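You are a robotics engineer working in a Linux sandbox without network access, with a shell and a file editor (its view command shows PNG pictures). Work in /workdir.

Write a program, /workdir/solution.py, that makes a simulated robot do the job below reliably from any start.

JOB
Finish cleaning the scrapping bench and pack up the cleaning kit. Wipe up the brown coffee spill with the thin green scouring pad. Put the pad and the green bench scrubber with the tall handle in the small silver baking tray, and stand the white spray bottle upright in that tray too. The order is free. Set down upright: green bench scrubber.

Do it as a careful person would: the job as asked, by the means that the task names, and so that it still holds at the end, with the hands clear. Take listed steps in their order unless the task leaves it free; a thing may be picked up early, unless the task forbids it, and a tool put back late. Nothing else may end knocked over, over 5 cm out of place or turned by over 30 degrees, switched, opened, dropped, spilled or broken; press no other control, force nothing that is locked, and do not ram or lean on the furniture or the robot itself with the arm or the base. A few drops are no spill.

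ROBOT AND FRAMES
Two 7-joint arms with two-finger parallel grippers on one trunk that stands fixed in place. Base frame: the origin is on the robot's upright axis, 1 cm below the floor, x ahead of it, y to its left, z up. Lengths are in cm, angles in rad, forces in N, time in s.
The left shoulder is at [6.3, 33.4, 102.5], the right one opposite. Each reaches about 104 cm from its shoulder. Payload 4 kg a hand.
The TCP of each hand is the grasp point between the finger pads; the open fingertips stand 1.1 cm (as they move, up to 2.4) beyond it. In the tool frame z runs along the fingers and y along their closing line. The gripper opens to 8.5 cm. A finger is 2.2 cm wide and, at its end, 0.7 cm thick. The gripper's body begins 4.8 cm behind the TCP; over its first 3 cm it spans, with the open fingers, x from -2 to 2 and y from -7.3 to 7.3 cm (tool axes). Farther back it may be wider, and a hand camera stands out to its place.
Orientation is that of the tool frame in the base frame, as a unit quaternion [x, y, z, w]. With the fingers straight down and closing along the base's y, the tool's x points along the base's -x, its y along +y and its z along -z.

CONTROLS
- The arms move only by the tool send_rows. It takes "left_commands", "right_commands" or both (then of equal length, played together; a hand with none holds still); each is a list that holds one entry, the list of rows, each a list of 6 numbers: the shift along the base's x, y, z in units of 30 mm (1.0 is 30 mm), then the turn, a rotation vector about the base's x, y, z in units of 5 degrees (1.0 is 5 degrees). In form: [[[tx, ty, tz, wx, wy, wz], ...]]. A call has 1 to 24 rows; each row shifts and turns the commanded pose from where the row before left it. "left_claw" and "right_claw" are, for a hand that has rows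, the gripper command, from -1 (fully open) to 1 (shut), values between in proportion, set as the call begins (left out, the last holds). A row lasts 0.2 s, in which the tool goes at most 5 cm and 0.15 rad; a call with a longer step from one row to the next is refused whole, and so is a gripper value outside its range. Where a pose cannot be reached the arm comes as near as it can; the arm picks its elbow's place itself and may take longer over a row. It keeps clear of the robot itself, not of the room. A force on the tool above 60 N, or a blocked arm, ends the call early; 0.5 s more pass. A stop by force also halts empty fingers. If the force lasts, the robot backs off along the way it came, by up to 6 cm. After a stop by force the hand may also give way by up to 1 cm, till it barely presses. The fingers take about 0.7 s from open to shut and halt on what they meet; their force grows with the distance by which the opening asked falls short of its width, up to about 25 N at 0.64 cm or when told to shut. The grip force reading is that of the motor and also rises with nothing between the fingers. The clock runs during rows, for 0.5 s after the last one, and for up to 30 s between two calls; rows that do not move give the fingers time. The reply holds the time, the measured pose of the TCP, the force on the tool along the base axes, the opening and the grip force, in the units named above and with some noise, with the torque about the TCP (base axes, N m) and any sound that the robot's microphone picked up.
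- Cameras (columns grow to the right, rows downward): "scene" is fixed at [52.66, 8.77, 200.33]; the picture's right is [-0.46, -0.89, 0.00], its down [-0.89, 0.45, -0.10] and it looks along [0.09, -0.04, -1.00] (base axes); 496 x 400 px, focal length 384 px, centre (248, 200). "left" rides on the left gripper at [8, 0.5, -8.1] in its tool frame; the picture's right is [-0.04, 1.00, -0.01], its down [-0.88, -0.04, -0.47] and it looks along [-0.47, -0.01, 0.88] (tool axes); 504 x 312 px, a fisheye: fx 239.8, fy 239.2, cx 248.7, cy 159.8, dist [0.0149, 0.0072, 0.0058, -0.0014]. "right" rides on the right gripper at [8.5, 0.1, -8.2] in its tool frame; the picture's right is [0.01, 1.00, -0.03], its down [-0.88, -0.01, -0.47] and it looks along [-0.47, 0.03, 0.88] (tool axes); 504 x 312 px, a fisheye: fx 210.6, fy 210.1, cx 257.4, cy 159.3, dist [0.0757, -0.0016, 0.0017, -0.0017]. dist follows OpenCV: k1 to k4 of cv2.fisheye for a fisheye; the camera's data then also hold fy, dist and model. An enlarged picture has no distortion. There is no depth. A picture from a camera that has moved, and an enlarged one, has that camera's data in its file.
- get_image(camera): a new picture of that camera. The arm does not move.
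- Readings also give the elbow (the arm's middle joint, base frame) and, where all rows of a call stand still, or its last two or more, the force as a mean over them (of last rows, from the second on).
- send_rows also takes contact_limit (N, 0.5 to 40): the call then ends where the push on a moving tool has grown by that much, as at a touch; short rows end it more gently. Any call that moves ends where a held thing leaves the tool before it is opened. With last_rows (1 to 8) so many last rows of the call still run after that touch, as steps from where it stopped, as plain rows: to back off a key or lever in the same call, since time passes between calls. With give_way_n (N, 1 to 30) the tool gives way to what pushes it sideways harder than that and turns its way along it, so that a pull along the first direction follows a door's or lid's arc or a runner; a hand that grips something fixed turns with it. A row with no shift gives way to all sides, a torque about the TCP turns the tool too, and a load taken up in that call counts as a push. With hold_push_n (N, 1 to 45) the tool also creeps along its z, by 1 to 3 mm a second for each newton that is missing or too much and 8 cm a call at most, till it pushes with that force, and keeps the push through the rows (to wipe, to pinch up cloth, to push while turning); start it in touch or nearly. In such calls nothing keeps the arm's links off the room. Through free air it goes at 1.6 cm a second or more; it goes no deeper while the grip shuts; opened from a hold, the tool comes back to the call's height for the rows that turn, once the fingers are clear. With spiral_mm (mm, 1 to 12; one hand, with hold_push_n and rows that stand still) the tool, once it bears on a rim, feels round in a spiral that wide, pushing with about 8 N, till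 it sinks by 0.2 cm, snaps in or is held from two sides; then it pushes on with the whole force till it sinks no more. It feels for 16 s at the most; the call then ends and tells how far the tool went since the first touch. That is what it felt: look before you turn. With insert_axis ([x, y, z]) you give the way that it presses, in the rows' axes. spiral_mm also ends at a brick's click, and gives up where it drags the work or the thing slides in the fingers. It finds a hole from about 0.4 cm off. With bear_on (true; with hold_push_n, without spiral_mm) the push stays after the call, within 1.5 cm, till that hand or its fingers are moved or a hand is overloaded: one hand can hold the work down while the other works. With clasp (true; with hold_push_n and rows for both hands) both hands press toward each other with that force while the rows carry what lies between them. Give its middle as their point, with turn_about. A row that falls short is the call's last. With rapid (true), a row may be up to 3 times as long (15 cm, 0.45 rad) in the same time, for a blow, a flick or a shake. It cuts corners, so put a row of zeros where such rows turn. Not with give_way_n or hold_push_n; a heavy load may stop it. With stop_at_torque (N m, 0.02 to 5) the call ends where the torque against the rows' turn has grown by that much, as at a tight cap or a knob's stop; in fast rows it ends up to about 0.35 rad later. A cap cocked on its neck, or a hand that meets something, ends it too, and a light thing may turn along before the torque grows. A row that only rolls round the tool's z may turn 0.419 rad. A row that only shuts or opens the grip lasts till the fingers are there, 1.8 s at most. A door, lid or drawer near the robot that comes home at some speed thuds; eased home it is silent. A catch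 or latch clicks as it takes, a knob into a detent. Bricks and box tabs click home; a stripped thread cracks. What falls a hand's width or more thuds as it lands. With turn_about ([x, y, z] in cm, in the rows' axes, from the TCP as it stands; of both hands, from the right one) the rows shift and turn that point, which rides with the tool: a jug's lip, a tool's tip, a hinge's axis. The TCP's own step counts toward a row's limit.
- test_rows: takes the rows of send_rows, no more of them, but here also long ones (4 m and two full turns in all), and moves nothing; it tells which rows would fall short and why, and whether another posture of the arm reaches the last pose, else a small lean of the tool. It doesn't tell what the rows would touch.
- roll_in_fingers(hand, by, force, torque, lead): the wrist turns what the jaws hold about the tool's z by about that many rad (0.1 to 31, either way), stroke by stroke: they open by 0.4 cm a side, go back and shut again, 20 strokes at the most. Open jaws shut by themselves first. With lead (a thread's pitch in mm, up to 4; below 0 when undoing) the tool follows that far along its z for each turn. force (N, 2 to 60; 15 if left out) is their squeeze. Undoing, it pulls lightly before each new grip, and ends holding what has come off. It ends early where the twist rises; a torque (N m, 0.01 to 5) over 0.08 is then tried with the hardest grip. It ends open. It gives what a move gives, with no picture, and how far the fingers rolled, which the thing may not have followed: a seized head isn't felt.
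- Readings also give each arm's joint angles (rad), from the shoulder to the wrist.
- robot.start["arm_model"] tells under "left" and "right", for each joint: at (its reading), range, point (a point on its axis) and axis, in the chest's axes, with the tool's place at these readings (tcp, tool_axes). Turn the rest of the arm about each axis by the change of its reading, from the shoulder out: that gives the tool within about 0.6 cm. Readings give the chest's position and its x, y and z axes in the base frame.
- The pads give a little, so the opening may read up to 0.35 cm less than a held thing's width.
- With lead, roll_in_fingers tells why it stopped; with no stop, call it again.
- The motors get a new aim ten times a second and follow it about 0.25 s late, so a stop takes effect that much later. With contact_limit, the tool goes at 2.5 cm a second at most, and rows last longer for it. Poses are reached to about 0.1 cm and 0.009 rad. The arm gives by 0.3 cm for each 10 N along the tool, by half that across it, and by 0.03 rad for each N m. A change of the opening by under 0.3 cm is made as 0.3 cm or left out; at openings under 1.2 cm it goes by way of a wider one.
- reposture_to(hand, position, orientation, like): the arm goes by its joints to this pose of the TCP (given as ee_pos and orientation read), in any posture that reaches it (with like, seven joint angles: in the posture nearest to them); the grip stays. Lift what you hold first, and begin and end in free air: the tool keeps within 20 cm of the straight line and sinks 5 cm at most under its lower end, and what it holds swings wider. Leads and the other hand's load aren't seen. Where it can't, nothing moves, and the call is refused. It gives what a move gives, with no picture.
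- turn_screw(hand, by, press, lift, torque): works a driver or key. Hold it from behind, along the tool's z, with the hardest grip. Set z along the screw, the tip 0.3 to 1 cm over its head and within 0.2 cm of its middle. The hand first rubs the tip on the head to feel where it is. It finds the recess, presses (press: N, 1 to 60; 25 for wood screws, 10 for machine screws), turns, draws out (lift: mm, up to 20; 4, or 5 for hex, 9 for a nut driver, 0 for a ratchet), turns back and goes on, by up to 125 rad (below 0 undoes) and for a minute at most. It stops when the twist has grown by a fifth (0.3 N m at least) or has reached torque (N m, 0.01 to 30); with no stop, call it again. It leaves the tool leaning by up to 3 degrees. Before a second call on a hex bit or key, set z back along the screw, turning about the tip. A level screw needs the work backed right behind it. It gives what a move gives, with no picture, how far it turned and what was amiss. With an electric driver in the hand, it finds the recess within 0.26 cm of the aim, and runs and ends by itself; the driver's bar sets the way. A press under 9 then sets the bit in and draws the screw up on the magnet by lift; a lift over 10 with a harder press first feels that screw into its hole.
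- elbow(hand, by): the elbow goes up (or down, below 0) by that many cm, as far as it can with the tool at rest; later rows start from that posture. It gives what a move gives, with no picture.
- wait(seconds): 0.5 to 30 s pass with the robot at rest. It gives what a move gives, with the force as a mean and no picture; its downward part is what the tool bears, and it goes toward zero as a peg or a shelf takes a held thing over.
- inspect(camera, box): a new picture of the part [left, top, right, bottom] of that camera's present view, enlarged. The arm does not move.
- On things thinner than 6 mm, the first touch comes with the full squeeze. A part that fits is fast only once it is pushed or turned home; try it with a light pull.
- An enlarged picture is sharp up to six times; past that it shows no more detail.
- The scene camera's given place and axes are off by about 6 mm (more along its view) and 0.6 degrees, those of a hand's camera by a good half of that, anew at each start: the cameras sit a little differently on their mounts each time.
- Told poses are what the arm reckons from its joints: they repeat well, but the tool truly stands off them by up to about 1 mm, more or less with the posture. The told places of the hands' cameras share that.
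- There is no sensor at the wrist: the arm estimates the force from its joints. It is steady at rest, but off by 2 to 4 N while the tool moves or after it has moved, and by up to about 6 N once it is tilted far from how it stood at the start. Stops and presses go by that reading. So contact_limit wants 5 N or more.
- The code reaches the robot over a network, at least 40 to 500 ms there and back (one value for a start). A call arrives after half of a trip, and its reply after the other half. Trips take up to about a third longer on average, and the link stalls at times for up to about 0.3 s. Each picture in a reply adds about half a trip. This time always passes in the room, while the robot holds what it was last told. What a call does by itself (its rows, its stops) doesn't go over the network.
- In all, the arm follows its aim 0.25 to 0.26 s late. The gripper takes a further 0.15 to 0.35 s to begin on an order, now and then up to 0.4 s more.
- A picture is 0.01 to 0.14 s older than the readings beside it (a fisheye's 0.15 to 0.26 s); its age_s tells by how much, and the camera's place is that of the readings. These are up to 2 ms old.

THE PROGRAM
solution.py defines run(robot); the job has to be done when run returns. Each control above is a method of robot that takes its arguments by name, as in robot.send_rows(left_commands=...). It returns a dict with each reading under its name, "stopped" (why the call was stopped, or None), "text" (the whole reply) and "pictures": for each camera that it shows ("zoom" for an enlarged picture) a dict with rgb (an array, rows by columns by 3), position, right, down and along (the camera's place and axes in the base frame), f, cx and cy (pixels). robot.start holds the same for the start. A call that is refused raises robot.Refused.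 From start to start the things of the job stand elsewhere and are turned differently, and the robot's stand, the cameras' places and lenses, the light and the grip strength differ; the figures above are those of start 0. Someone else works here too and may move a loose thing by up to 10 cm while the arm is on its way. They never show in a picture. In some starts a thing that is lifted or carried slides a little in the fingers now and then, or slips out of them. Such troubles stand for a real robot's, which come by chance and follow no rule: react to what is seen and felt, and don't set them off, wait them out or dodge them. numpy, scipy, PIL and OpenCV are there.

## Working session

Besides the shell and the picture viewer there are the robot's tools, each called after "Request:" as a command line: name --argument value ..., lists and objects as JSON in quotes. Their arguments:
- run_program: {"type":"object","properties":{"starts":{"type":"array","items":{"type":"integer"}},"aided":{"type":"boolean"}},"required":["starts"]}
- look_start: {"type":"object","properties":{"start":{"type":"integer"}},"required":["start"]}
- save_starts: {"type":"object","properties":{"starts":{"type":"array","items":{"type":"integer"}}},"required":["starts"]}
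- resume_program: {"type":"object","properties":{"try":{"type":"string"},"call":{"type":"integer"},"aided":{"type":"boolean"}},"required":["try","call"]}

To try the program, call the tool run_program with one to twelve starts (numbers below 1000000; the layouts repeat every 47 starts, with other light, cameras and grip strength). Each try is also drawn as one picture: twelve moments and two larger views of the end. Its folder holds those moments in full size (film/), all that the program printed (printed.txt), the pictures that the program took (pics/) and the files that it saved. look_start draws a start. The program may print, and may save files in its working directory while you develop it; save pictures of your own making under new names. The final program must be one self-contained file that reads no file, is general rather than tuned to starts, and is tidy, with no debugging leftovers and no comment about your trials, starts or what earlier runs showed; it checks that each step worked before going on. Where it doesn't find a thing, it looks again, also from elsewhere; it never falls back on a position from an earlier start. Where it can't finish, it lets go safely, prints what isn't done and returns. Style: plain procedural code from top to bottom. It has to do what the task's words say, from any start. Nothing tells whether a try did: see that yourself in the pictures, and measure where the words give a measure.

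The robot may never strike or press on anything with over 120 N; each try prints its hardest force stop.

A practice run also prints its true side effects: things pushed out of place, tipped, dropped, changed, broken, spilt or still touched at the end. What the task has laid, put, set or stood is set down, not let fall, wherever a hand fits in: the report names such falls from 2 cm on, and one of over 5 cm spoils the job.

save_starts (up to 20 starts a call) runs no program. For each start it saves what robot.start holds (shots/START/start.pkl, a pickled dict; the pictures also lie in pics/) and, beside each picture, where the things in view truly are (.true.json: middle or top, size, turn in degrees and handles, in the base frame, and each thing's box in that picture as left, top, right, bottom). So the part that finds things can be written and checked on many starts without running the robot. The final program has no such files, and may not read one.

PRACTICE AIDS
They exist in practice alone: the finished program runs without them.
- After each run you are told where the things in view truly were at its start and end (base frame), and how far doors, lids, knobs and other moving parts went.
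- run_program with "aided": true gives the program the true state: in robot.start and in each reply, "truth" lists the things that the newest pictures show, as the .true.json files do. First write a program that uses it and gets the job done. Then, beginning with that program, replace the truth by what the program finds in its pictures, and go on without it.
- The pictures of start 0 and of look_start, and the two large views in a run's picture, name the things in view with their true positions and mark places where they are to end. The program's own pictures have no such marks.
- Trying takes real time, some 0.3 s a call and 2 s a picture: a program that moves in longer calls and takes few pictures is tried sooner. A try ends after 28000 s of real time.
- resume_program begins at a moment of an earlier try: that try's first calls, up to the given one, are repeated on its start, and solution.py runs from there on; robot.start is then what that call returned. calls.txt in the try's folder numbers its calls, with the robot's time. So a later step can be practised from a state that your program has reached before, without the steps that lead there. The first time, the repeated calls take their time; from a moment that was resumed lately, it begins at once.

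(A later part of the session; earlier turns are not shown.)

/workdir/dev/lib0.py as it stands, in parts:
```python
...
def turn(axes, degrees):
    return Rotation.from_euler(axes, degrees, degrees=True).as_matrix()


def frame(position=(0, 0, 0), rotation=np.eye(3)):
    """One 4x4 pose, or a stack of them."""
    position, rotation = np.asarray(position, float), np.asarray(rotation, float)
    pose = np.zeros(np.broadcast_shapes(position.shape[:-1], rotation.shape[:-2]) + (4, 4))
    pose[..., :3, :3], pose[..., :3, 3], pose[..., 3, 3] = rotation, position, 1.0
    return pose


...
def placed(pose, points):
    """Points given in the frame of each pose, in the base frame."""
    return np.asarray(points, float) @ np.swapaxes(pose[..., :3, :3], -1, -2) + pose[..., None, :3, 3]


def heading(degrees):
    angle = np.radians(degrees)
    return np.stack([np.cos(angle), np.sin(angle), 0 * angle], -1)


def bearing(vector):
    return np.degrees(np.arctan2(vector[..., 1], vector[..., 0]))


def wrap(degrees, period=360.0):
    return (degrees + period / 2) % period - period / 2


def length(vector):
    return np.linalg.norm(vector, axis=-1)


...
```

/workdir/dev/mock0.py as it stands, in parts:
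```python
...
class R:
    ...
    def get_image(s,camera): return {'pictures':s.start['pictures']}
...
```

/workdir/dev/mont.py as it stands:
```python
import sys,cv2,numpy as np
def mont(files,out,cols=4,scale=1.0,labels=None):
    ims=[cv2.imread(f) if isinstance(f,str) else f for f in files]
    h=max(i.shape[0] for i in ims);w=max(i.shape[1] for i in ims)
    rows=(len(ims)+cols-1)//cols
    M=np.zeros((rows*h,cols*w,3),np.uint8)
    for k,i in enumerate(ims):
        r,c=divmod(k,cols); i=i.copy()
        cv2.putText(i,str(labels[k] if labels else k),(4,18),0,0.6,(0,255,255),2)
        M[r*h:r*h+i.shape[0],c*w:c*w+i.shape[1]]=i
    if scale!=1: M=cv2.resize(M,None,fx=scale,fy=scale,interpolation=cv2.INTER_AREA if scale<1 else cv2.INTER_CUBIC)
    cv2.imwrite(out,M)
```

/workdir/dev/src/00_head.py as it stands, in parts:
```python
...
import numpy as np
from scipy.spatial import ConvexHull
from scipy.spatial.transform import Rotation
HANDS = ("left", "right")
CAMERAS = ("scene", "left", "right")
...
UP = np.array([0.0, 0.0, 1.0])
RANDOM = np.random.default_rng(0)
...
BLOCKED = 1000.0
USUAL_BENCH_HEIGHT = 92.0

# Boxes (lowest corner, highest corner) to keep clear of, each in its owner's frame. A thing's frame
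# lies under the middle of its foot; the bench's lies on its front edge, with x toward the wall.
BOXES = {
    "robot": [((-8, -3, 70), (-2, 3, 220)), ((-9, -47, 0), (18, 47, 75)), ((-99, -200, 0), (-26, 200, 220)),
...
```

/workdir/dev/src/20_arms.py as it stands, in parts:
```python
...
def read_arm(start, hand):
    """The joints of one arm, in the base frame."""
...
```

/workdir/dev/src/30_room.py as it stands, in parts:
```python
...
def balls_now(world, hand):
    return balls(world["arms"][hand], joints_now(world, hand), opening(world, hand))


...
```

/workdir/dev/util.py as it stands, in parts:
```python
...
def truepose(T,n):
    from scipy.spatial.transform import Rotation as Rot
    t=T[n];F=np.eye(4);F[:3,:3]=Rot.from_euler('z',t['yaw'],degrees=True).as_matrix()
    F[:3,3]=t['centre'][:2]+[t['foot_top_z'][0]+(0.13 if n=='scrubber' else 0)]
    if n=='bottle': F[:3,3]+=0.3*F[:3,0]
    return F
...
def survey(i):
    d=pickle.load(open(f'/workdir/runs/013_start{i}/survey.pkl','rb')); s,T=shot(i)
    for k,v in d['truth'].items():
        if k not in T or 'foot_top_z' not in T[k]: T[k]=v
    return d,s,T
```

View /workdir/dev/m0.png

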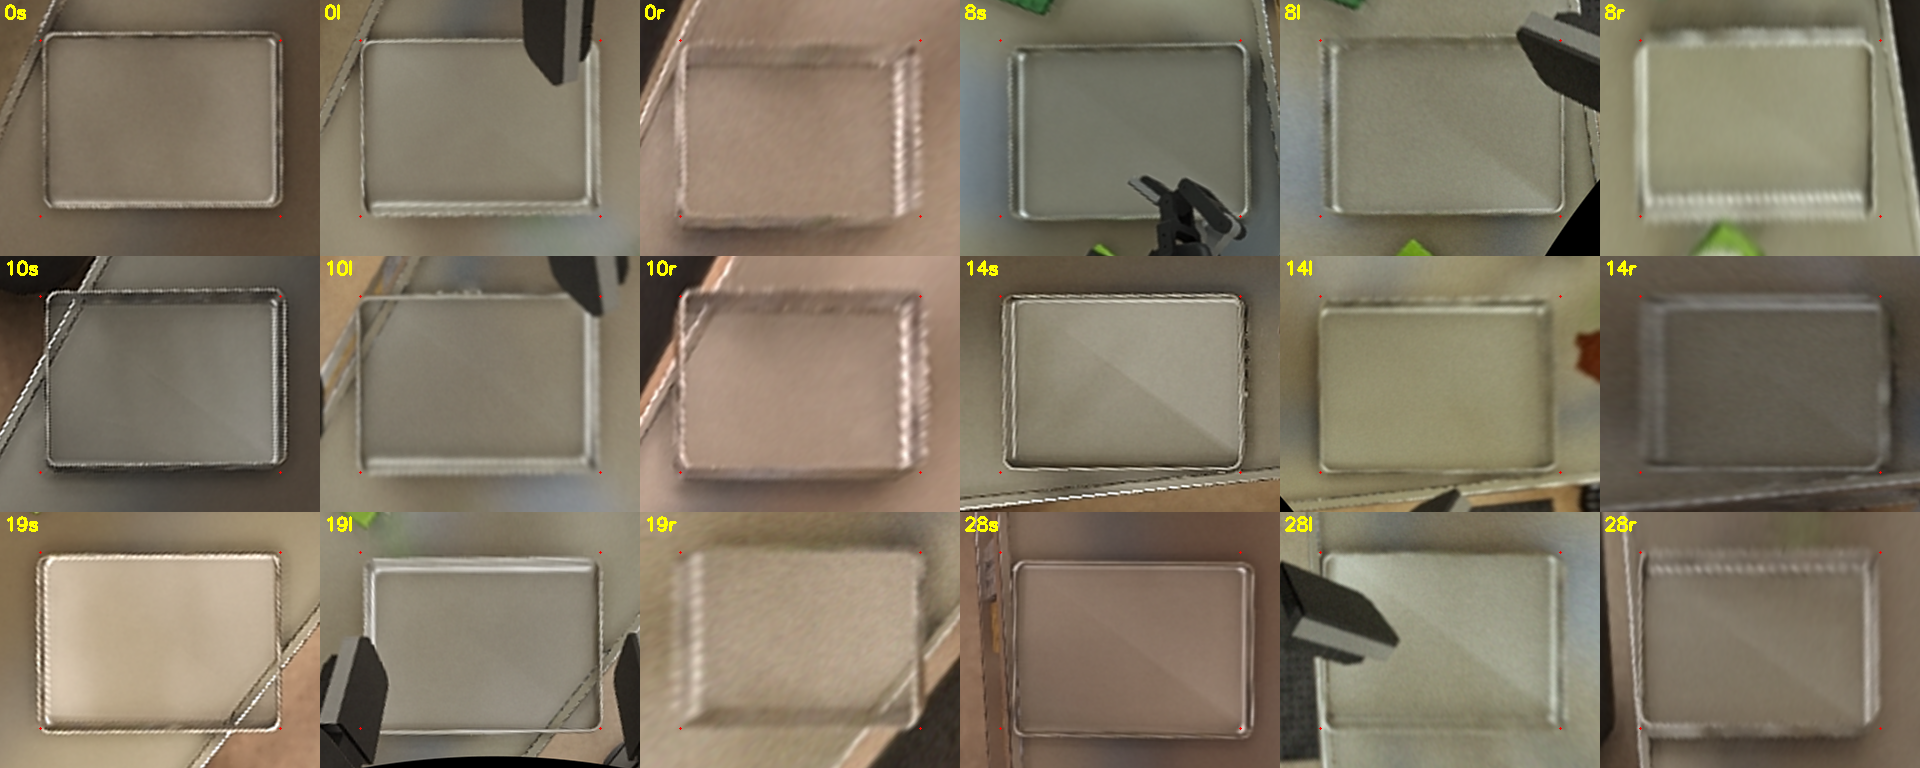

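```bash
cd /workdir/dev && cat > src/05_shapes.py <<'EOF'
# What the things look like: convex parts of one colour, each wrapped round level sections
# (z, middle x, half length, half width, roundness from 0 for a rectangle to 1 for an ellipse).
PARTS = {
    "pad": [("green", [(0, 0, 7.5, 5, 0), (0.9, 0, 7.5, 5, 0)])],
    "scrubber": [("lime", [(0, 0, 8.5, 4.1, 0), (0.8, 0, 8.5, 4.1, 0)]),
                 ("white", [(0.8, 0, 7.5, 3.9, 1), (5.5, -1.1, 1.4, 1.3, 1)]),
                 ("lime", [(5.5, -1.2, 1.05, 1.05, 1), (9, -2, 1.1, 1.05, 1)]),
                 ("lime", [(9, -2, 1.1, 1.05, 1), (20, -7, 1.1, 1.05, 1)])],
    "bottle": [("white", [(0, 0, 5.25, 2.9, 0.8), (11, 0, 5.25, 2.9, 0.8), (18, 0, 1.4, 1.4, 1)]),
               ("teal", [(20.6, 0, 1.65, 1.65, 1), (22.8, 0, 1.65, 1.65, 1)]),
               ("teal", [(20.1, -4.1, 0.35, 0.6, 0), (22, -4.3, 0.35, 0.6, 0), (24.5, -3.6, 0.35, 0.6, 0)]),
               ("teal", [(25.2, -5.2, 0.65, 0.8, 0), (26.8, -5.2, 0.65, 0.8, 0)]),
               ("white", [(23.7, 1.4, 2.5, 1.3, 0), (25, -0.5, 4, 1.3, 0), (27, -1, 3.5, 1.1, 0)])],
}
# Hue, the spread allowed round it, and the saturations at which a colour begins and is full.
COLOURS = {"green": (130, 30, 0.08, 0.35), "lime": (84, 20, 0.2, 0.6), "teal": (185, 24, 0.15, 0.6),
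           "brown": (25, 30, 0.3, 0.6)}

EOF
cat > src/50_cameras.py <<'EOF'

# ---------------------------------------------------------------- cameras

def grey_of(picture):
    """The colour that the steel of the bench has in a camera."""
    lit = picture["rgb"][picture["rgb"].min(-1) > 45].astype(np.float32)
    return np.median(lit / lit.mean(1, keepdims=True), axis=0) * np.median(lit.mean(1))


def make_view(world, camera, picture):
    """A picture as maps of how much each pixel has of each colour."""
    rgb = picture["rgb"].astype(np.float32) / world["greys"].setdefault(camera, grey_of(picture))
    hue, saturation, value = cv2.split(cv2.cvtColor(cv2.GaussianBlur(rgb, (0, 0), 0.6), cv2.COLOR_RGB2HSV))
    maps = {colour: np.clip((spread - np.abs(wrap(hue - middle))) / 6, 0, 1) * np.clip(value / 0.15 - 1.5, 0, 1)
            * np.clip((saturation - faint) / (full - faint), 0, 1)
            for colour, (middle, spread, faint, full) in COLOURS.items()}
    maps["white"] = np.maximum(np.clip(rgb[..., 2] - 0.9, 0, 1.2), maps["teal"])
    light = np.log(rgb.mean(-1) + 0.5)
    maps["gleam"] = np.tanh(25 * (cv2.GaussianBlur(light, (0, 0), 0.8) - cv2.GaussianBlur(light, (0, 0), 2.5)))
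    axes = Rotation.from_matrix(np.column_stack([picture["right"], picture["down"], picture["along"]])).as_matrix()
    return {"camera": CAMERAS.index(camera), "told": frame(picture["position"], axes), "lens": picture, "maps": maps}


def take_views(robot, world, cameras=CAMERAS):
    time.sleep(PICTURE_AGE)
    return [make_view(world, camera, robot.get_image(camera=camera)["pictures"][camera]) for camera in cameras]


def eye_of(view, setup):
    """A camera's pose. The setup holds each camera's shift and turn on its mount, then the bench's height."""
    shift, twist = setup[:18].reshape(3, 2, 3)[view["camera"]]
    return view["told"] @ frame(shift, Rotation.from_rotvec(twist).as_matrix())


def sample(view, eye, image, points):
    """The values of an image where the view shows the points; NaN outside of it."""
    lens = view["lens"]
    x, y, z = np.moveaxis((points - eye[:3, 3]) @ eye[:3, :3], -1, 0)
    radius = np.hypot(x, y) + 1e-9
    angle = np.arctan2(radius, z)
    if lens.get("model") == "fisheye":
        scale = angle * np.polyval([*lens["dist"][::-1], 1.0], angle ** 2) / radius
    else:
        scale = np.tan(angle) / radius
    scale = np.where(angle < 1.05, scale, 1e6)
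    pixels = [lens["cy"] + lens.get("fy", lens["f"]) * scale * y - 0.5, lens["cx"] + lens["f"] * scale * x - 0.5]
    return ndimage.map_coordinates(image, pixels, order=1, cval=np.nan)


def hidden(world, eye, points, poses):
    """Which of the points lie behind an arm, or behind a thing at one of these poses."""
    sight = points - eye[:3, 3]
    behind = np.zeros(len(points), bool)
    for hand in HANDS:
        centres, radii = balls_now(world, hand)
        centres = centres - eye[:3, 3]
        along = np.clip(sight @ centres.T / length(sight)[:, None], 0, length(sight)[:, None])
        behind |= ((length(centres) ** 2 - along ** 2 < radii ** 2) & (length(centres) > radii + 1)).any(1)
    for name in set(poses) & set(PARTS):
        inverse = np.linalg.inv(poses[name])
        for planes in world["models"][name]["planes"]:
            rate = sight @ inverse[:3, :3].T @ planes[:, :3].T + 1e-12
            share = -(planes @ inverse @ eye[:, 3] + 0.1) / rate
            behind |= np.where(rate < 0, share, 0).max(1, initial=0) < np.where(rate > 0, share, 1).min(1, initial=1)
    return behind

EOF
cat > src/55_things.py <<'EOF'

# ---------------------------------------------------------------- finding the things

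def build_model(parts):
    """Points along a thing's edges with the two faces that meet there, and the planes that bound its parts."""
    circle = heading(np.arange(9, 360, 18))[:, :2]
    points, faces, owners, planes = [], [], [], []
    for index, (_, sections) in enumerate(parts):
        rings = [[(x + half_x * along, half_y * across, z) for along, across in np.sign(circle) * np.abs(circle) ** power]
                 for z, x, half_x, half_y, power in sections]
        hull = ConvexHull(np.unique(np.concatenate(rings), axis=0))
        planes.append(np.unique(hull.equations.round(4), axis=0))
        for (face, corner), neighbour in np.ndenumerate(hull.neighbors):
            normals = hull.equations[[face, neighbour], :3]
            if face < neighbour and normals[0] @ normals[1] < 0.9999:
                first, second = hull.points[np.delete(hull.simplices[face], corner)]
                count = int(length(second - first) / 0.7) + 1
                points += list(np.linspace(first, second, 2 * count + 1)[1::2])
                faces += [normals] * count
                owners += [index] * count
    points = np.array(points)
    skin = points[:1]
    for _ in range(45):
        skin = np.vstack([skin, points[length(points[:, None] - skin).min(1).argmax()]])
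    return {"points": points, "faces": np.array(faces), "owners": np.array(owners), "planes": planes, "skin": skin,
            "colours": np.array([parts[index][0] for index in owners])}


def outline_misses(world, name, pose, view, eye, span):
    """Points of a thing's outline in a view, their normals, how far out its colour ends, and how sharply."""
    model = world["models"][name]
    points, faces = placed(pose, model["points"]), model["faces"] @ pose[:3, :3].T
    facing = (faces * (points - eye[:3, 3])[:, None]).sum(-1)
    shown = facing[:, 0] * facing[:, 1] < 0
    shown[shown] = ~hidden(world, eye, points[shown], {**world["poses"], name: pose})
    points, colours = points[shown], model["colours"][shown]
    normals = (np.abs(facing[shown, ::-1, None]) * faces[shown]).sum(1)
    normals /= length(normals)[:, None]
    step = np.maximum(0.5 * length(points - eye[:3, 3]) / view["lens"]["f"], span / 14)[:, None]
    offsets = step * np.arange(-17, 18)
    profiles = np.zeros(offsets.shape)
    for colour in set(colours):
        own = colours == colour
        profiles[own] = sample(view, eye, view["maps"][colour],
                               points[own, None] + offsets[own, :, None] * normals[own, None])
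    drops, offsets = np.nan_to_num(profiles[:, :-6] - profiles[:, 6:]), offsets[:, 3:-3]
    best = np.argmax(drops * (1 - (offsets / (span + 2 * step)) ** 2).clip(0), axis=1)[:, None]
    weights = drops.clip(1e-3) ** 3 * (np.abs(np.arange(29) - best) <= 3)
    misses = (weights * offsets).sum(1) / weights.sum(1)
    sharpness = np.clip(np.take_along_axis(drops, best, 1)[:, 0] / 0.3 - 0.3, 0, 1)
    inside = ~np.isnan(profiles[:, 17])
    return points[inside], normals[inside], misses[inside], sharpness[inside]


def fit(world, name, pose, views, rest):
    """Draw a thing's outline onto the edges of its colours; the cameras' mounts give way as well.

    With rest, the thing keeps its lean and stands that high over the bench.
    """
    setup, trust = world["setup"].copy(), np.linalg.inv(world["doubt"])
    stiffness = np.diag([0.3, 0.3, 0.3, 50, 50, 10] if rest is None else [0.1, 0.1, 0.1, 1e9, 1e9, 5])
    for span in (2.0, 1.6, 1.2, 0.9, 0.6, 0.5, 0.4):
        information = block_diag(stiffness, trust)
        pull = np.concatenate([np.zeros(6), trust @ (world["setup"] - setup)])
        if rest is not None:
            row = np.eye(25)[2] - np.eye(25)[24]
            information += 400 * np.outer(row, row)
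            pull += 400 * row * (setup[18] + rest - pose[2, 3])
        matched, shown = 0.0, 0
        for view in views:
            eye = eye_of(view, setup)
            points, normals, misses, sharpness = outline_misses(world, name, pose, view, eye, span)
            rows, first = np.zeros((len(points), 25)), 6 + 6 * view["camera"]
            rows[:, :6] = np.hstack([normals, np.cross(points - pose[:3, 3], normals)])
            rows[:, first:first + 3] = -normals @ eye[:3, :3]
            rows[:, first + 3:first + 6] = -np.cross(points - eye[:3, 3], normals) @ eye[:3, :3]
            agreement = sharpness / (1 + (misses / (0.6 * span)) ** 2)
            weights = agreement / (0.15 + length(points - eye[:3, 3]) / view["lens"]["f"]) ** 2
            information += rows.T @ (weights[:, None] * rows)
            pull += rows.T @ (weights * misses)
            matched, shown = matched + agreement.sum(), shown + len(points)
        doubt = np.linalg.inv(information)
        change = doubt @ pull
        pose = frame(pose[:3, 3] + change[:3], Rotation.from_rotvec(change[3:6]).as_matrix() @ pose[:3, :3])
        setup += change[6:]
    return {"pose": pose, "match": matched / (shown + 15), "setup": setup, "doubt": doubt[6:, 6:]}


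def likely_places(world, views, probes, colours, yaws, count):
    """The level poses on the bench at which the most probes, given in a thing's frame, meet their colours."""
    xs, ys = np.arange(-10.0, 140.0), np.arange(-135.0, 135.0)
    cells = np.stack(np.meshgrid(xs, ys, [world["setup"][18]], indexing="ij"), -1)[:, :, 0]
    levels = np.round(probes[:, 2] / 2) * 2
    soft = {colour: [cv2.GaussianBlur(view["maps"][colour].clip(0, 1), (0, 0), 1.5) for view in views]
            for colour in set(colours)}
    evidence = {(colour, level): sum(np.nan_to_num(sample(view, eye_of(view, world["setup"]), image, cells + level * UP))
                                     for view, image in zip(views, soft[colour]))
                for colour, level in set(zip(colours, levels))}
    scores = np.zeros((len(yaws), len(xs), len(ys)), np.float32)
    for score, yaw in zip(scores, yaws):
        for offset, colour, level in zip(np.round(probes @ turn("z", yaw).T).astype(int), colours, levels):
            score += np.roll(evidence[colour, level], -offset[:2], (0, 1))
    within_reach = np.min([length(cells - arm["shoulder"]) for arm in world["arms"].values()], axis=0) < 115
    peaks = np.argwhere((scores == ndimage.maximum_filter(scores, 5, mode="wrap")) & within_reach)
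    best = peaks[np.argsort(-scores[tuple(peaks.T)])[:count]]
    return [frame(cells[row, column], turn("z", yaws[index])) for index, row, column in best]


def search(world, name, views):
    """Poses from which to fit a thing that is not where it was."""
    model = world["models"][name]
    chosen = np.concatenate([RANDOM.choice(np.flatnonzero(model["owners"] == part), 80 // len(PARTS[name]))
                             for part in range(len(PARTS[name]))])
    probes = model["points"][chosen] - 0.4 * model["faces"][chosen].mean(1)
    return likely_places(world, views, probes, model["colours"][chosen], np.arange(0, 360, 12), 5)

EOF
python - <<'EOF'
import re
p='/workdir/dev/src/00_head.py'; s=open(p).read()
s=s.replace("from scipy.spatial import ConvexHull","from scipy import ndimage\nfrom scipy.linalg import block_diag\nfrom scipy.spatial import ConvexHull")
s=s.replace("USUAL_BENCH_HEIGHT = 92.0\n","""USUAL_BENCH_HEIGHT = 92.0
PICTURE_AGE = 0.3
# How far off the setup may be at first: each camera's shift and turn on its mount, then the bench's height.
SETUP_SPREAD = np.append(np.repeat([0.7, 0.01, 0.35, 0.006, 0.35, 0.006], 3), 3.0)
""")
open(p,'w').write(s)
EOF
cat > vis0.py <<'EOF'
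import sys,glob,time
exec(''.join(open(f).read() for f in sorted(glob.glob('/workdir/dev/src/*.py'))))
import util as U
np.set_printoptions(suppress=True,precision=2,linewidth=200)
MODELS={n:build_model(p) for n,p in PARTS.items()}
def mkworld(i):
    d,s,T=U.survey(i)
    w={"readings":d['readings'],"arms":{h:read_arm(s,h) for h in HANDS},"poses":{"robot":frame()},"loads":{},"greys":{},"models":MODELS,
       "setup":np.append(np.zeros(18),USUAL_BENCH_HEIGHT),"doubt":np.diag(SETUP_SPREAD**2),"scene camera":np.array(s['pictures']['scene']['position'])}
    views=[make_view(w,c,d['pics'][c]) for c in CAMERAS]
    return w,views,T
def err(pose,F,per=360): return np.r_[(pose[:3,3]-F[:3,3])@F[:3,:3],wrap(bearing(pose[:3,0])-bearing(F[:3,0]),per)]
if __name__=='__main__':
  print({n:len(m['points']) for n,m in MODELS.items()})
  for i in U.SURV:
    w,views,T=mkworld(i); out=[]
    for n in PARTS:
        t=time.time(); c=search(w,n,views); t1=time.time()
        fs=[fit(w,n,p,views,0.0) for p in c]; k=int(np.argmax([f['match'] for f in fs])); f=fs[k]
        w['poses'][n]=f['pose']; w['setup']=f['setup']; w['doubt']=f['doubt']
        print(i,n[:3],err(f['pose'],U.truepose(T,n),180 if n=='pad' else 360),np.array([f['match'] for f in fs]),'%.1f %.1f'%(t1-t,time.time()-t1))
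EOF
python vis0.py
```

```text
{'pad': 156, 'scrubber': 1210, 'bottle': 1168}
0 pad [-1.   -0.34 -1.31 -0.33] [0.8  0.31 0.8  0.35 0.31] 0.1 0.1
0 scr [ 0.7  -0.72 -1.08 -0.47] [0.59 0.17 0.31 0.09 0.07] 0.1 0.2
0 bot [ 0.22  0.9  -0.9   0.9 ] [0.61 0.15 0.46 0.03 0.05] 0.1 0.2
1 pad [ 0.03 -1.07 -1.21  0.71] [0.77 0.77 0.35 0.29 0.29] 0.1 0.1
1 scr [ 0.8  -0.44 -0.82  1.46] [0.58 0.2  0.34 0.07 0.1 ] 0.2 0.2
1 bot [ 0.13 -1.1  -0.9  -0.  ] [0.58 0.21 0.27 0.31 0.08] 0.2 0.2
3 pad [ 0.37  0.28 -0.82 -0.05] [0.7  0.35 0.7  0.34 0.35] 0.1 0.1
3 scr [ 0.3  -0.04 -0.45 -0.28] [0.58 0.16 0.17 0.3  0.24] 0.2 0.2
3 bot [ 0.41 -0.32 -0.53 -0.77] [0.47 0.16 0.11 0.38 0.05] 0.2 0.2
8 pad [-0.68 -0.18 -0.8   0.13] [0.8  0.8  0.35 0.35 0.35] 0.1 0.1
8 scr [-0.62 -0.23 -0.58  0.61] [0.23 0.63 0.2  0.12 0.17] 0.2 0.2
8 bot [-0.82  0.44 -0.6  -2.28] [0.49 0.15 0.39 0.34 0.09] 0.2 0.2
9 pad [ 0.37 -0.67 -1.34  0.19] [0.11 0.79 0.34 0.79 0.11] 0.1 0.1
9 scr [ 0.02 -1.22 -0.79 -0.25] [0.56 0.25 0.12 0.12 0.07] 0.2 0.2
9 bot [ 0.62  0.47 -0.53 -2.39] [0.4  0.21 0.19 0.32 0.15] 0.1 0.2
10 pad [ 0.02 -0.24 -0.41 -0.13] [0.35 0.25 0.8  0.8  0.07] 0.1 0.1
10 scr [-0.45 -0.22 -0.24 -0.07] [0.6  0.2  0.31 0.11 0.08] 0.1 0.2
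10 bot [ 0.79 -0.19 -0.24 -0.44] [0.44 0.18 0.18 0.12 0.15] 0.2 0.2
12 pad [-1.58  0.54 -1.12  0.2 ] [0.3  0.28 0.62 0.14 0.2 ] 0.1 0.1
12 scr [ 0.54 -1.26 -0.9  -0.87] [0.6  0.17 0.25 0.04 0.03] 0.1 0.2
12 bot [-0.52 -1.92 -0.87  3.61] [0.29 0.16 0.45 0.27 0.04] 0.2 0.2
14 pad [-0.92 -0.98 -1.48 -0.11] [0.11 0.13 0.8  0.8  0.02] 0.1 0.1
14 scr [ 0.57 -0.34 -0.87 -0.02] [0.59 0.12 0.21 0.34 0.16] 0.1 0.2
14 bot [ 0.65 -0.74 -0.62  1.18] [0.52 0.42 0.13 0.03 0.03] 0.1 0.2
16 pad [-0.17  0.6  -0.88  0.09] [0.77 0.35 0.3  0.77 0.35] 0.1 0.1
16 scr [ 0.68  0.26 -0.81 -0.4 ] [0.57 0.17 0.22 0.1  0.1 ] 0.1 0.2
16 bot [-1.51  0.23 -0.62  0.75] [0.41 0.32 0.16 0.04 0.02] 0.1 0.2
19 pad [ 1.34 -0.47 -1.55 -0.49] [0.37 0.79 0.79 0.29 0.37] 0.1 0.1
19 scr [ 0.13  1.11 -0.93  0.25] [0.58 0.2  0.21 0.07 0.1 ] 0.1 0.2
19 bot [-1.09 -0.63 -0.69  0.13] [0.59 0.19 0.37 0.05 0.03] 0.1 0.2
21 pad [ 0.51  1.48 -1.11 -0.4 ] [0.58 0.58 0.34 0.31 0.04] 0.1 0.1
21 scr [ 0.3  -1.26 -0.69 -0.27] [0.58 0.35 0.15 0.13 0.11] 0.1 0.2
21 bot [-1.05 -0.79 -0.51  1.52] [0.61 0.47 0.07 0.08 0.07] 0.2 0.2
28 pad [ 1.51  0.83 -0.88  0.33] [0.65 0.35 0.35 0.73 0.13] 0.1 0.1
28 scr [ 0.63 -0.56 -0.28  0.09] [0.6  0.36 0.16 0.15 0.09] 0.1 0.2
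28 bot [ 1.29  0.33 -0.18  0.92] [0.56 0.45 0.22 0.16 0.03] 0.1 0.2
```

```bash
cd /workdir/dev && cat > vis1.py <<'EOF'
from vis0 import *
def calib(w,views,T,extra=False):
    """mount errors with true poses"""
    setup=np.zeros(19); P={n:U.truepose(T,n) for n in PARTS}; w['poses'].update(P); res={}
    for v in views:
        c=v['camera']
        for span in (2.5,2,1.5,1,0.8,0.6,0.5,0.5):
            A=np.diag(1/SETUP_SPREAD[6*c:6*c+6]**2); b=-A@setup[6*c:6*c+6]; eye=eye_of(v,setup)
            for n in PARTS:
                p,nn,m,s=outline_misses(w,n,P[n],v,eye,span); px=length(p-eye[:3,3])/v['lens']['f']
                J=-np.hstack([nn@eye[:3,:3],np.cross(p-eye[:3,3],nn)@eye[:3,:3]]); W=s/(1+(m/(.6*span))**2)/(.15+px)**2
                A+=J.T@(W[:,None]*J); b+=J.T@(W*m); res[c,n]=(placed(np.linalg.inv(P[n]),p),nn@P[n][:3,:3],m,s,px)
            setup[6*c:6*c+6]+=np.linalg.solve(A,b)
    return setup,res
if __name__=='__main__':
  S=[];R={}
  for i in U.SURV:
    w,views,T=mkworld(i); s,res=calib(w,views,T); S.append(s[:18]*np.tile([1,1,1,57,57,57],3)); print(i,S[-1])
    for (c,n),r in res.items(): R.setdefault(n,[]).append(np.column_stack([*r,np.full(len(r[2]),c)]))
  print(np.mean(S,0));print(np.std(S,0))
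  for n in R:
    r=np.vstack(R[n]); r=r[r[:,7]>.5]
    for z0,z1 in {'pad':[(-1,.3),(.3,1)],'scrubber':[(-1,.3),(.3,.9),(.9,2),(2,3),(3,4),(4,5.5),(5.5,9),(9,14),(14,19),(19,21)],'bottle':[(-1,.3),(.3,4),(4,9),(9,11),(11,13),(13,15),(15,17),(17,18),(20,23),(23,25),(25,26.9),(26.9,28)]}[n]:
        q=r[(r[:,2]>z0)&(r[:,2]<=z1)]
        f=lambda m:'%5.2f(%4d)'%(np.median(q[m,6]),m.sum()) if m.sum() else '     -     '
        print(n[:3],'%5.1f %5.1f'%(z0,z1),'+x',f(q[:,3]>.6),'-x',f(q[:,3]<-.6),'y',f(abs(q[:,4])>.7),'up',f(q[:,5]>.6),'dn',f(q[:,5]<-.5),'scene',f(q[:,9]==0),'hand',f(q[:,9]>0))
EOF
python vis1.py
```

```text
0 [ 0.38 -0.23 -0.76  0.29  0.23  0.25  0.26  0.07 -0.36  0.15 -0.06 -0.18 -0.22  0.3  -0.82  0.05  0.24  0.03]
1 [ 0.    0.14 -0.06  0.23 -0.28  0.06 -0.04  0.35 -0.53 -0.    0.13 -0.32  0.14  0.04 -0.42 -0.34  0.56 -0.06]
3 [-0.13  0.05 -0.9   0.42 -0.27  0.17  0.03 -0.08  0.27 -0.01 -0.12 -0.24 -0.13 -0.08 -0.29 -0.24  0.22 -0.09]
8 [-0.21 -0.54 -0.32  0.26  0.1  -0.14 -0.04 -0.24  0.23 -0.3  -0.47  0.12 -0.18  0.35 -0.54 -0.16 -0.02  0.02]
9 [-0.29 -0.13  0.59  0.2   0.38 -0.01 -0.09  0.12 -0.74  0.07  0.04 -0.72 -0.19 -0.3   0.33  0.29 -0.29  0.34]
10 [-0.13  0.4  -1.06 -0.28  0.13  0.03  0.01  0.29 -0.37  0.12 -0.24 -0.33  0.18 -0.09  0.71 -0.24 -0.04 -0.17]
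12 [ 0.75 -0.57 -0.97 -0.26  0.14 -0.24  0.03  0.34 -0.44 -0.01 -0.04 -0.21 -0.16  0.32 -0.41 -0.04  0.32  0.37]
14 [ 0.16  0.03 -0.1   0.07 -0.22  0.14  0.34  0.08 -0.7   0.26 -0.04 -0.08 -0.07  0.05 -0.21 -0.06  0.09 -0.33]
16 [ 0.09 -0.27  0.76  0.04  0.03 -0.17  0.11 -0.23 -0.49  0.47  0.18 -0.2  -0.2  -0.07  0.3  -0.11 -0.15  0.37]
19 [-0.21 -0.04  0.71 -0.14  0.12  0.08  0.1  -0.19 -0.36  0.37 -0.25 -0.3  -0.46  0.   -0.19 -0.27  0.15 -0.1 ]
21 [ 0.21 -0.22 -0.23  0.07 -0.02 -0.07  0.2   0.35 -0.56  0.11 -0.17 -0.34 -0.31  0.25 -0.09 -0.13  0.45  0.21]
28 [-0.47  0.55 -0.37 -0.48 -0.39 -0.35  0.21  0.13  0.21 -0.32 -0.1  -0.08 -0.18  0.22 -0.4  -0.02  0.52  0.11]
[ 0.01 -0.07 -0.22  0.04 -0.   -0.02  0.09  0.08 -0.32  0.07 -0.1  -0.24 -0.15  0.08 -0.17 -0.11  0.17  0.06]
[0.32 0.32 0.62 0.26 0.23 0.17 0.13 0.22 0.34 0.22 0.17 0.19 0.17 0.19 0.41 0.16 0.26 0.22]
pad  -1.0   0.3 +x -0.14( 193) -x -0.13( 276) y -0.10( 563) up      -      dn -0.11( 530) scene -0.08( 417) hand -0.14( 805)
pad   0.3   1.0 +x -0.22( 305) -x -0.21( 229) y -0.15( 624) up -0.26( 577) dn      -      scene -0.08( 499) hand -0.24(1013)
scr  -1.0   0.3 +x -0.20(  78) -x -0.01( 262) y -0.07( 431) up      -      dn -0.06( 419) scene -0.02( 349) hand -0.08( 593)
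scr   0.3   0.9 +x -0.10( 345) -x -0.08( 254) y  0.10(1070) up -0.17( 236) dn  0.01( 469) scene  0.05( 854) hand -0.03(1229)
scr   0.9   2.0 +x      -      -x  0.18(  22) y  0.20(  48) up  0.17(  83) dn      -      scene  0.21(  18) hand  0.19( 110)
scr   2.0   3.0 +x      -      -x  0.12(  16) y  0.17(  44) up  0.31(  68) dn      -      scene  0.27(  14) hand  0.22(  96)
scr   3.0   4.0 +x      -      -x  0.00(  16) y -0.00(  40) up  0.46(  59) dn      -      scene  0.01(  11) hand  0.21(  86)
scr   4.0   5.5 +x -0.38(  32) -x -0.26(  59) y -0.24( 118) up  0.41(  99) dn -0.29( 125) scene -0.29(  93) hand -0.20( 275)
scr   5.5   9.0 +x -0.11( 220) -x -0.13( 161) y -0.11( 316) up -0.03(  10) dn -0.06( 132) scene -0.18( 260) hand -0.08( 497)
scr   9.0  14.0 +x -0.04( 197) -x  0.00( 176) y -0.03( 304) up  0.02(   5) dn  0.25(  35) scene -0.12( 237) hand -0.01( 450)
scr  14.0  19.0 +x -0.03( 160) -x -0.01( 160) y -0.04( 264) up      -      dn      -      scene -0.04( 192) hand -0.03( 384)
scr  19.0  21.0 +x  0.01(  67) -x -0.16( 110) y -0.04( 146) up -0.14( 217) dn      -      scene -0.03( 173) hand -0.08( 340)
bot  -1.0   0.3 +x -0.24(  85) -x -0.18(  77) y -0.16( 337) up      -      dn -0.23( 359) scene -0.15( 267) hand -0.23( 401)
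bot   0.3   4.0 +x -0.05(  92) -x  0.05(  93) y -0.04( 194) up      -      dn      -      scene -0.04( 132) hand -0.01( 227)
bot   4.0   9.0 +x -0.02( 105) -x  0.05( 104) y -0.06( 231) up      -      dn      -      scene -0.03( 152) hand -0.00( 266)
bot   9.0  11.0 +x -0.09(  79) -x -0.08(  77) y -0.10( 204) up      -      dn      -      scene -0.09( 129) hand -0.10( 205)
bot  11.0  13.0 +x -0.22(  67) -x -0.16(  50) y -0.20(  88) up      -      dn      -      scene -0.17(  52) hand -0.20( 148)
bot  13.0  15.0 +x -0.16(  72) -x -0.12(  64) y -0.17(  97) up      -      dn      -      scene -0.15(  60) hand -0.16( 169)
bot  15.0  17.0 +x -0.09(  49) -x -0.06(  49) y  0.06(  82) up      -      dn      -      scene -0.01(  44) hand -0.03( 133)
bot  17.0  18.0 +x -0.03(  37) -x -0.06(  39) y  0.02(  67) up  0.09(  52) dn      -      scene  0.01(  40) hand  0.02( 145)
bot  20.0  23.0 +x -0.25( 173) -x -0.15( 191) y -0.14( 223) up -0.32(  86) dn -0.24( 258) scene -0.16( 224) hand -0.23( 646)
bot  23.0  25.0 +x -0.08(  64) -x -0.11(  27) y -0.19( 184) up -0.35(   9) dn -0.18( 191) scene -0.11( 160) hand -0.20( 288)
bot  25.0  26.9 +x -0.08(  75) -x -0.26( 101) y -0.14( 135) up -0.30(  60) dn -0.15(  45) scene -0.16( 151) hand -0.17( 227)
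bot  26.9  28.0 +x -0.39(  11) -x -0.15(  20) y -0.08( 107) up -0.20( 131) dn      -      scene -0.08( 115) hand -0.17( 120)
```

```bash
cd /workdir/dev && ls ../runs/0{03,04,05,06,12}_*/pics | grep -v json | tr '\n' ' '; python -c "
from util import *
fs=sorted(glob.glob('../runs/00[34]_*/pics/*zoom*.png')+glob.glob('../runs/012_*/pics/*.png'))
mont(fs,'m0.png',6,scale=.6,labels=[f[8:11]+f[-14:-4] for f in fs])"
```

```text
../runs/003_start0/pics: 000_left.png 000_right.png 000_scene.png 001_zoom.png 002_zoom.png 003_zoom.png 004_zoom.png 005_zoom.png 008_left.png 009_zoom.png 010_right.png 011_zoom.png 014_left.png 015_right.png 016_scene.png  ../runs/004_start4/pics: 000_left.png 000_right.png 000_scene.png 003_right.png 005_right.png 012_right.png 014_zoom.png 017_zoom.png 019_zoom.png 028_right.png 030_right.png  ../runs/005_start4/pics: 005_right.png 006_right.png  ../runs/006_start4/pics: 000_left.png 000_right.png 000_scene.png 003_right.png 004_zoom.png 005_zoom.png 006_zoom.png 007_zoom.png 010_left.png 011_zoom.png 012_zoom.png 014_left.png 015_zoom.png 018_right.png 019_zoom.png 023_zoom.png 025_zoom.png 028_zoom.png 030_left.png 031_zoom.png 034_left.png 035_zoom.png 036_zoom.png  ../runs/012_start4/pics: 000_left.png 000_right.png 000_scene.png 008_right.png 016_right.png 021_right.png 029_right.png 034_right.png 042_right.png 047_right.png 055_right.png 058_scene.png 061_left.png 064_left.png 068_left.png 
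```

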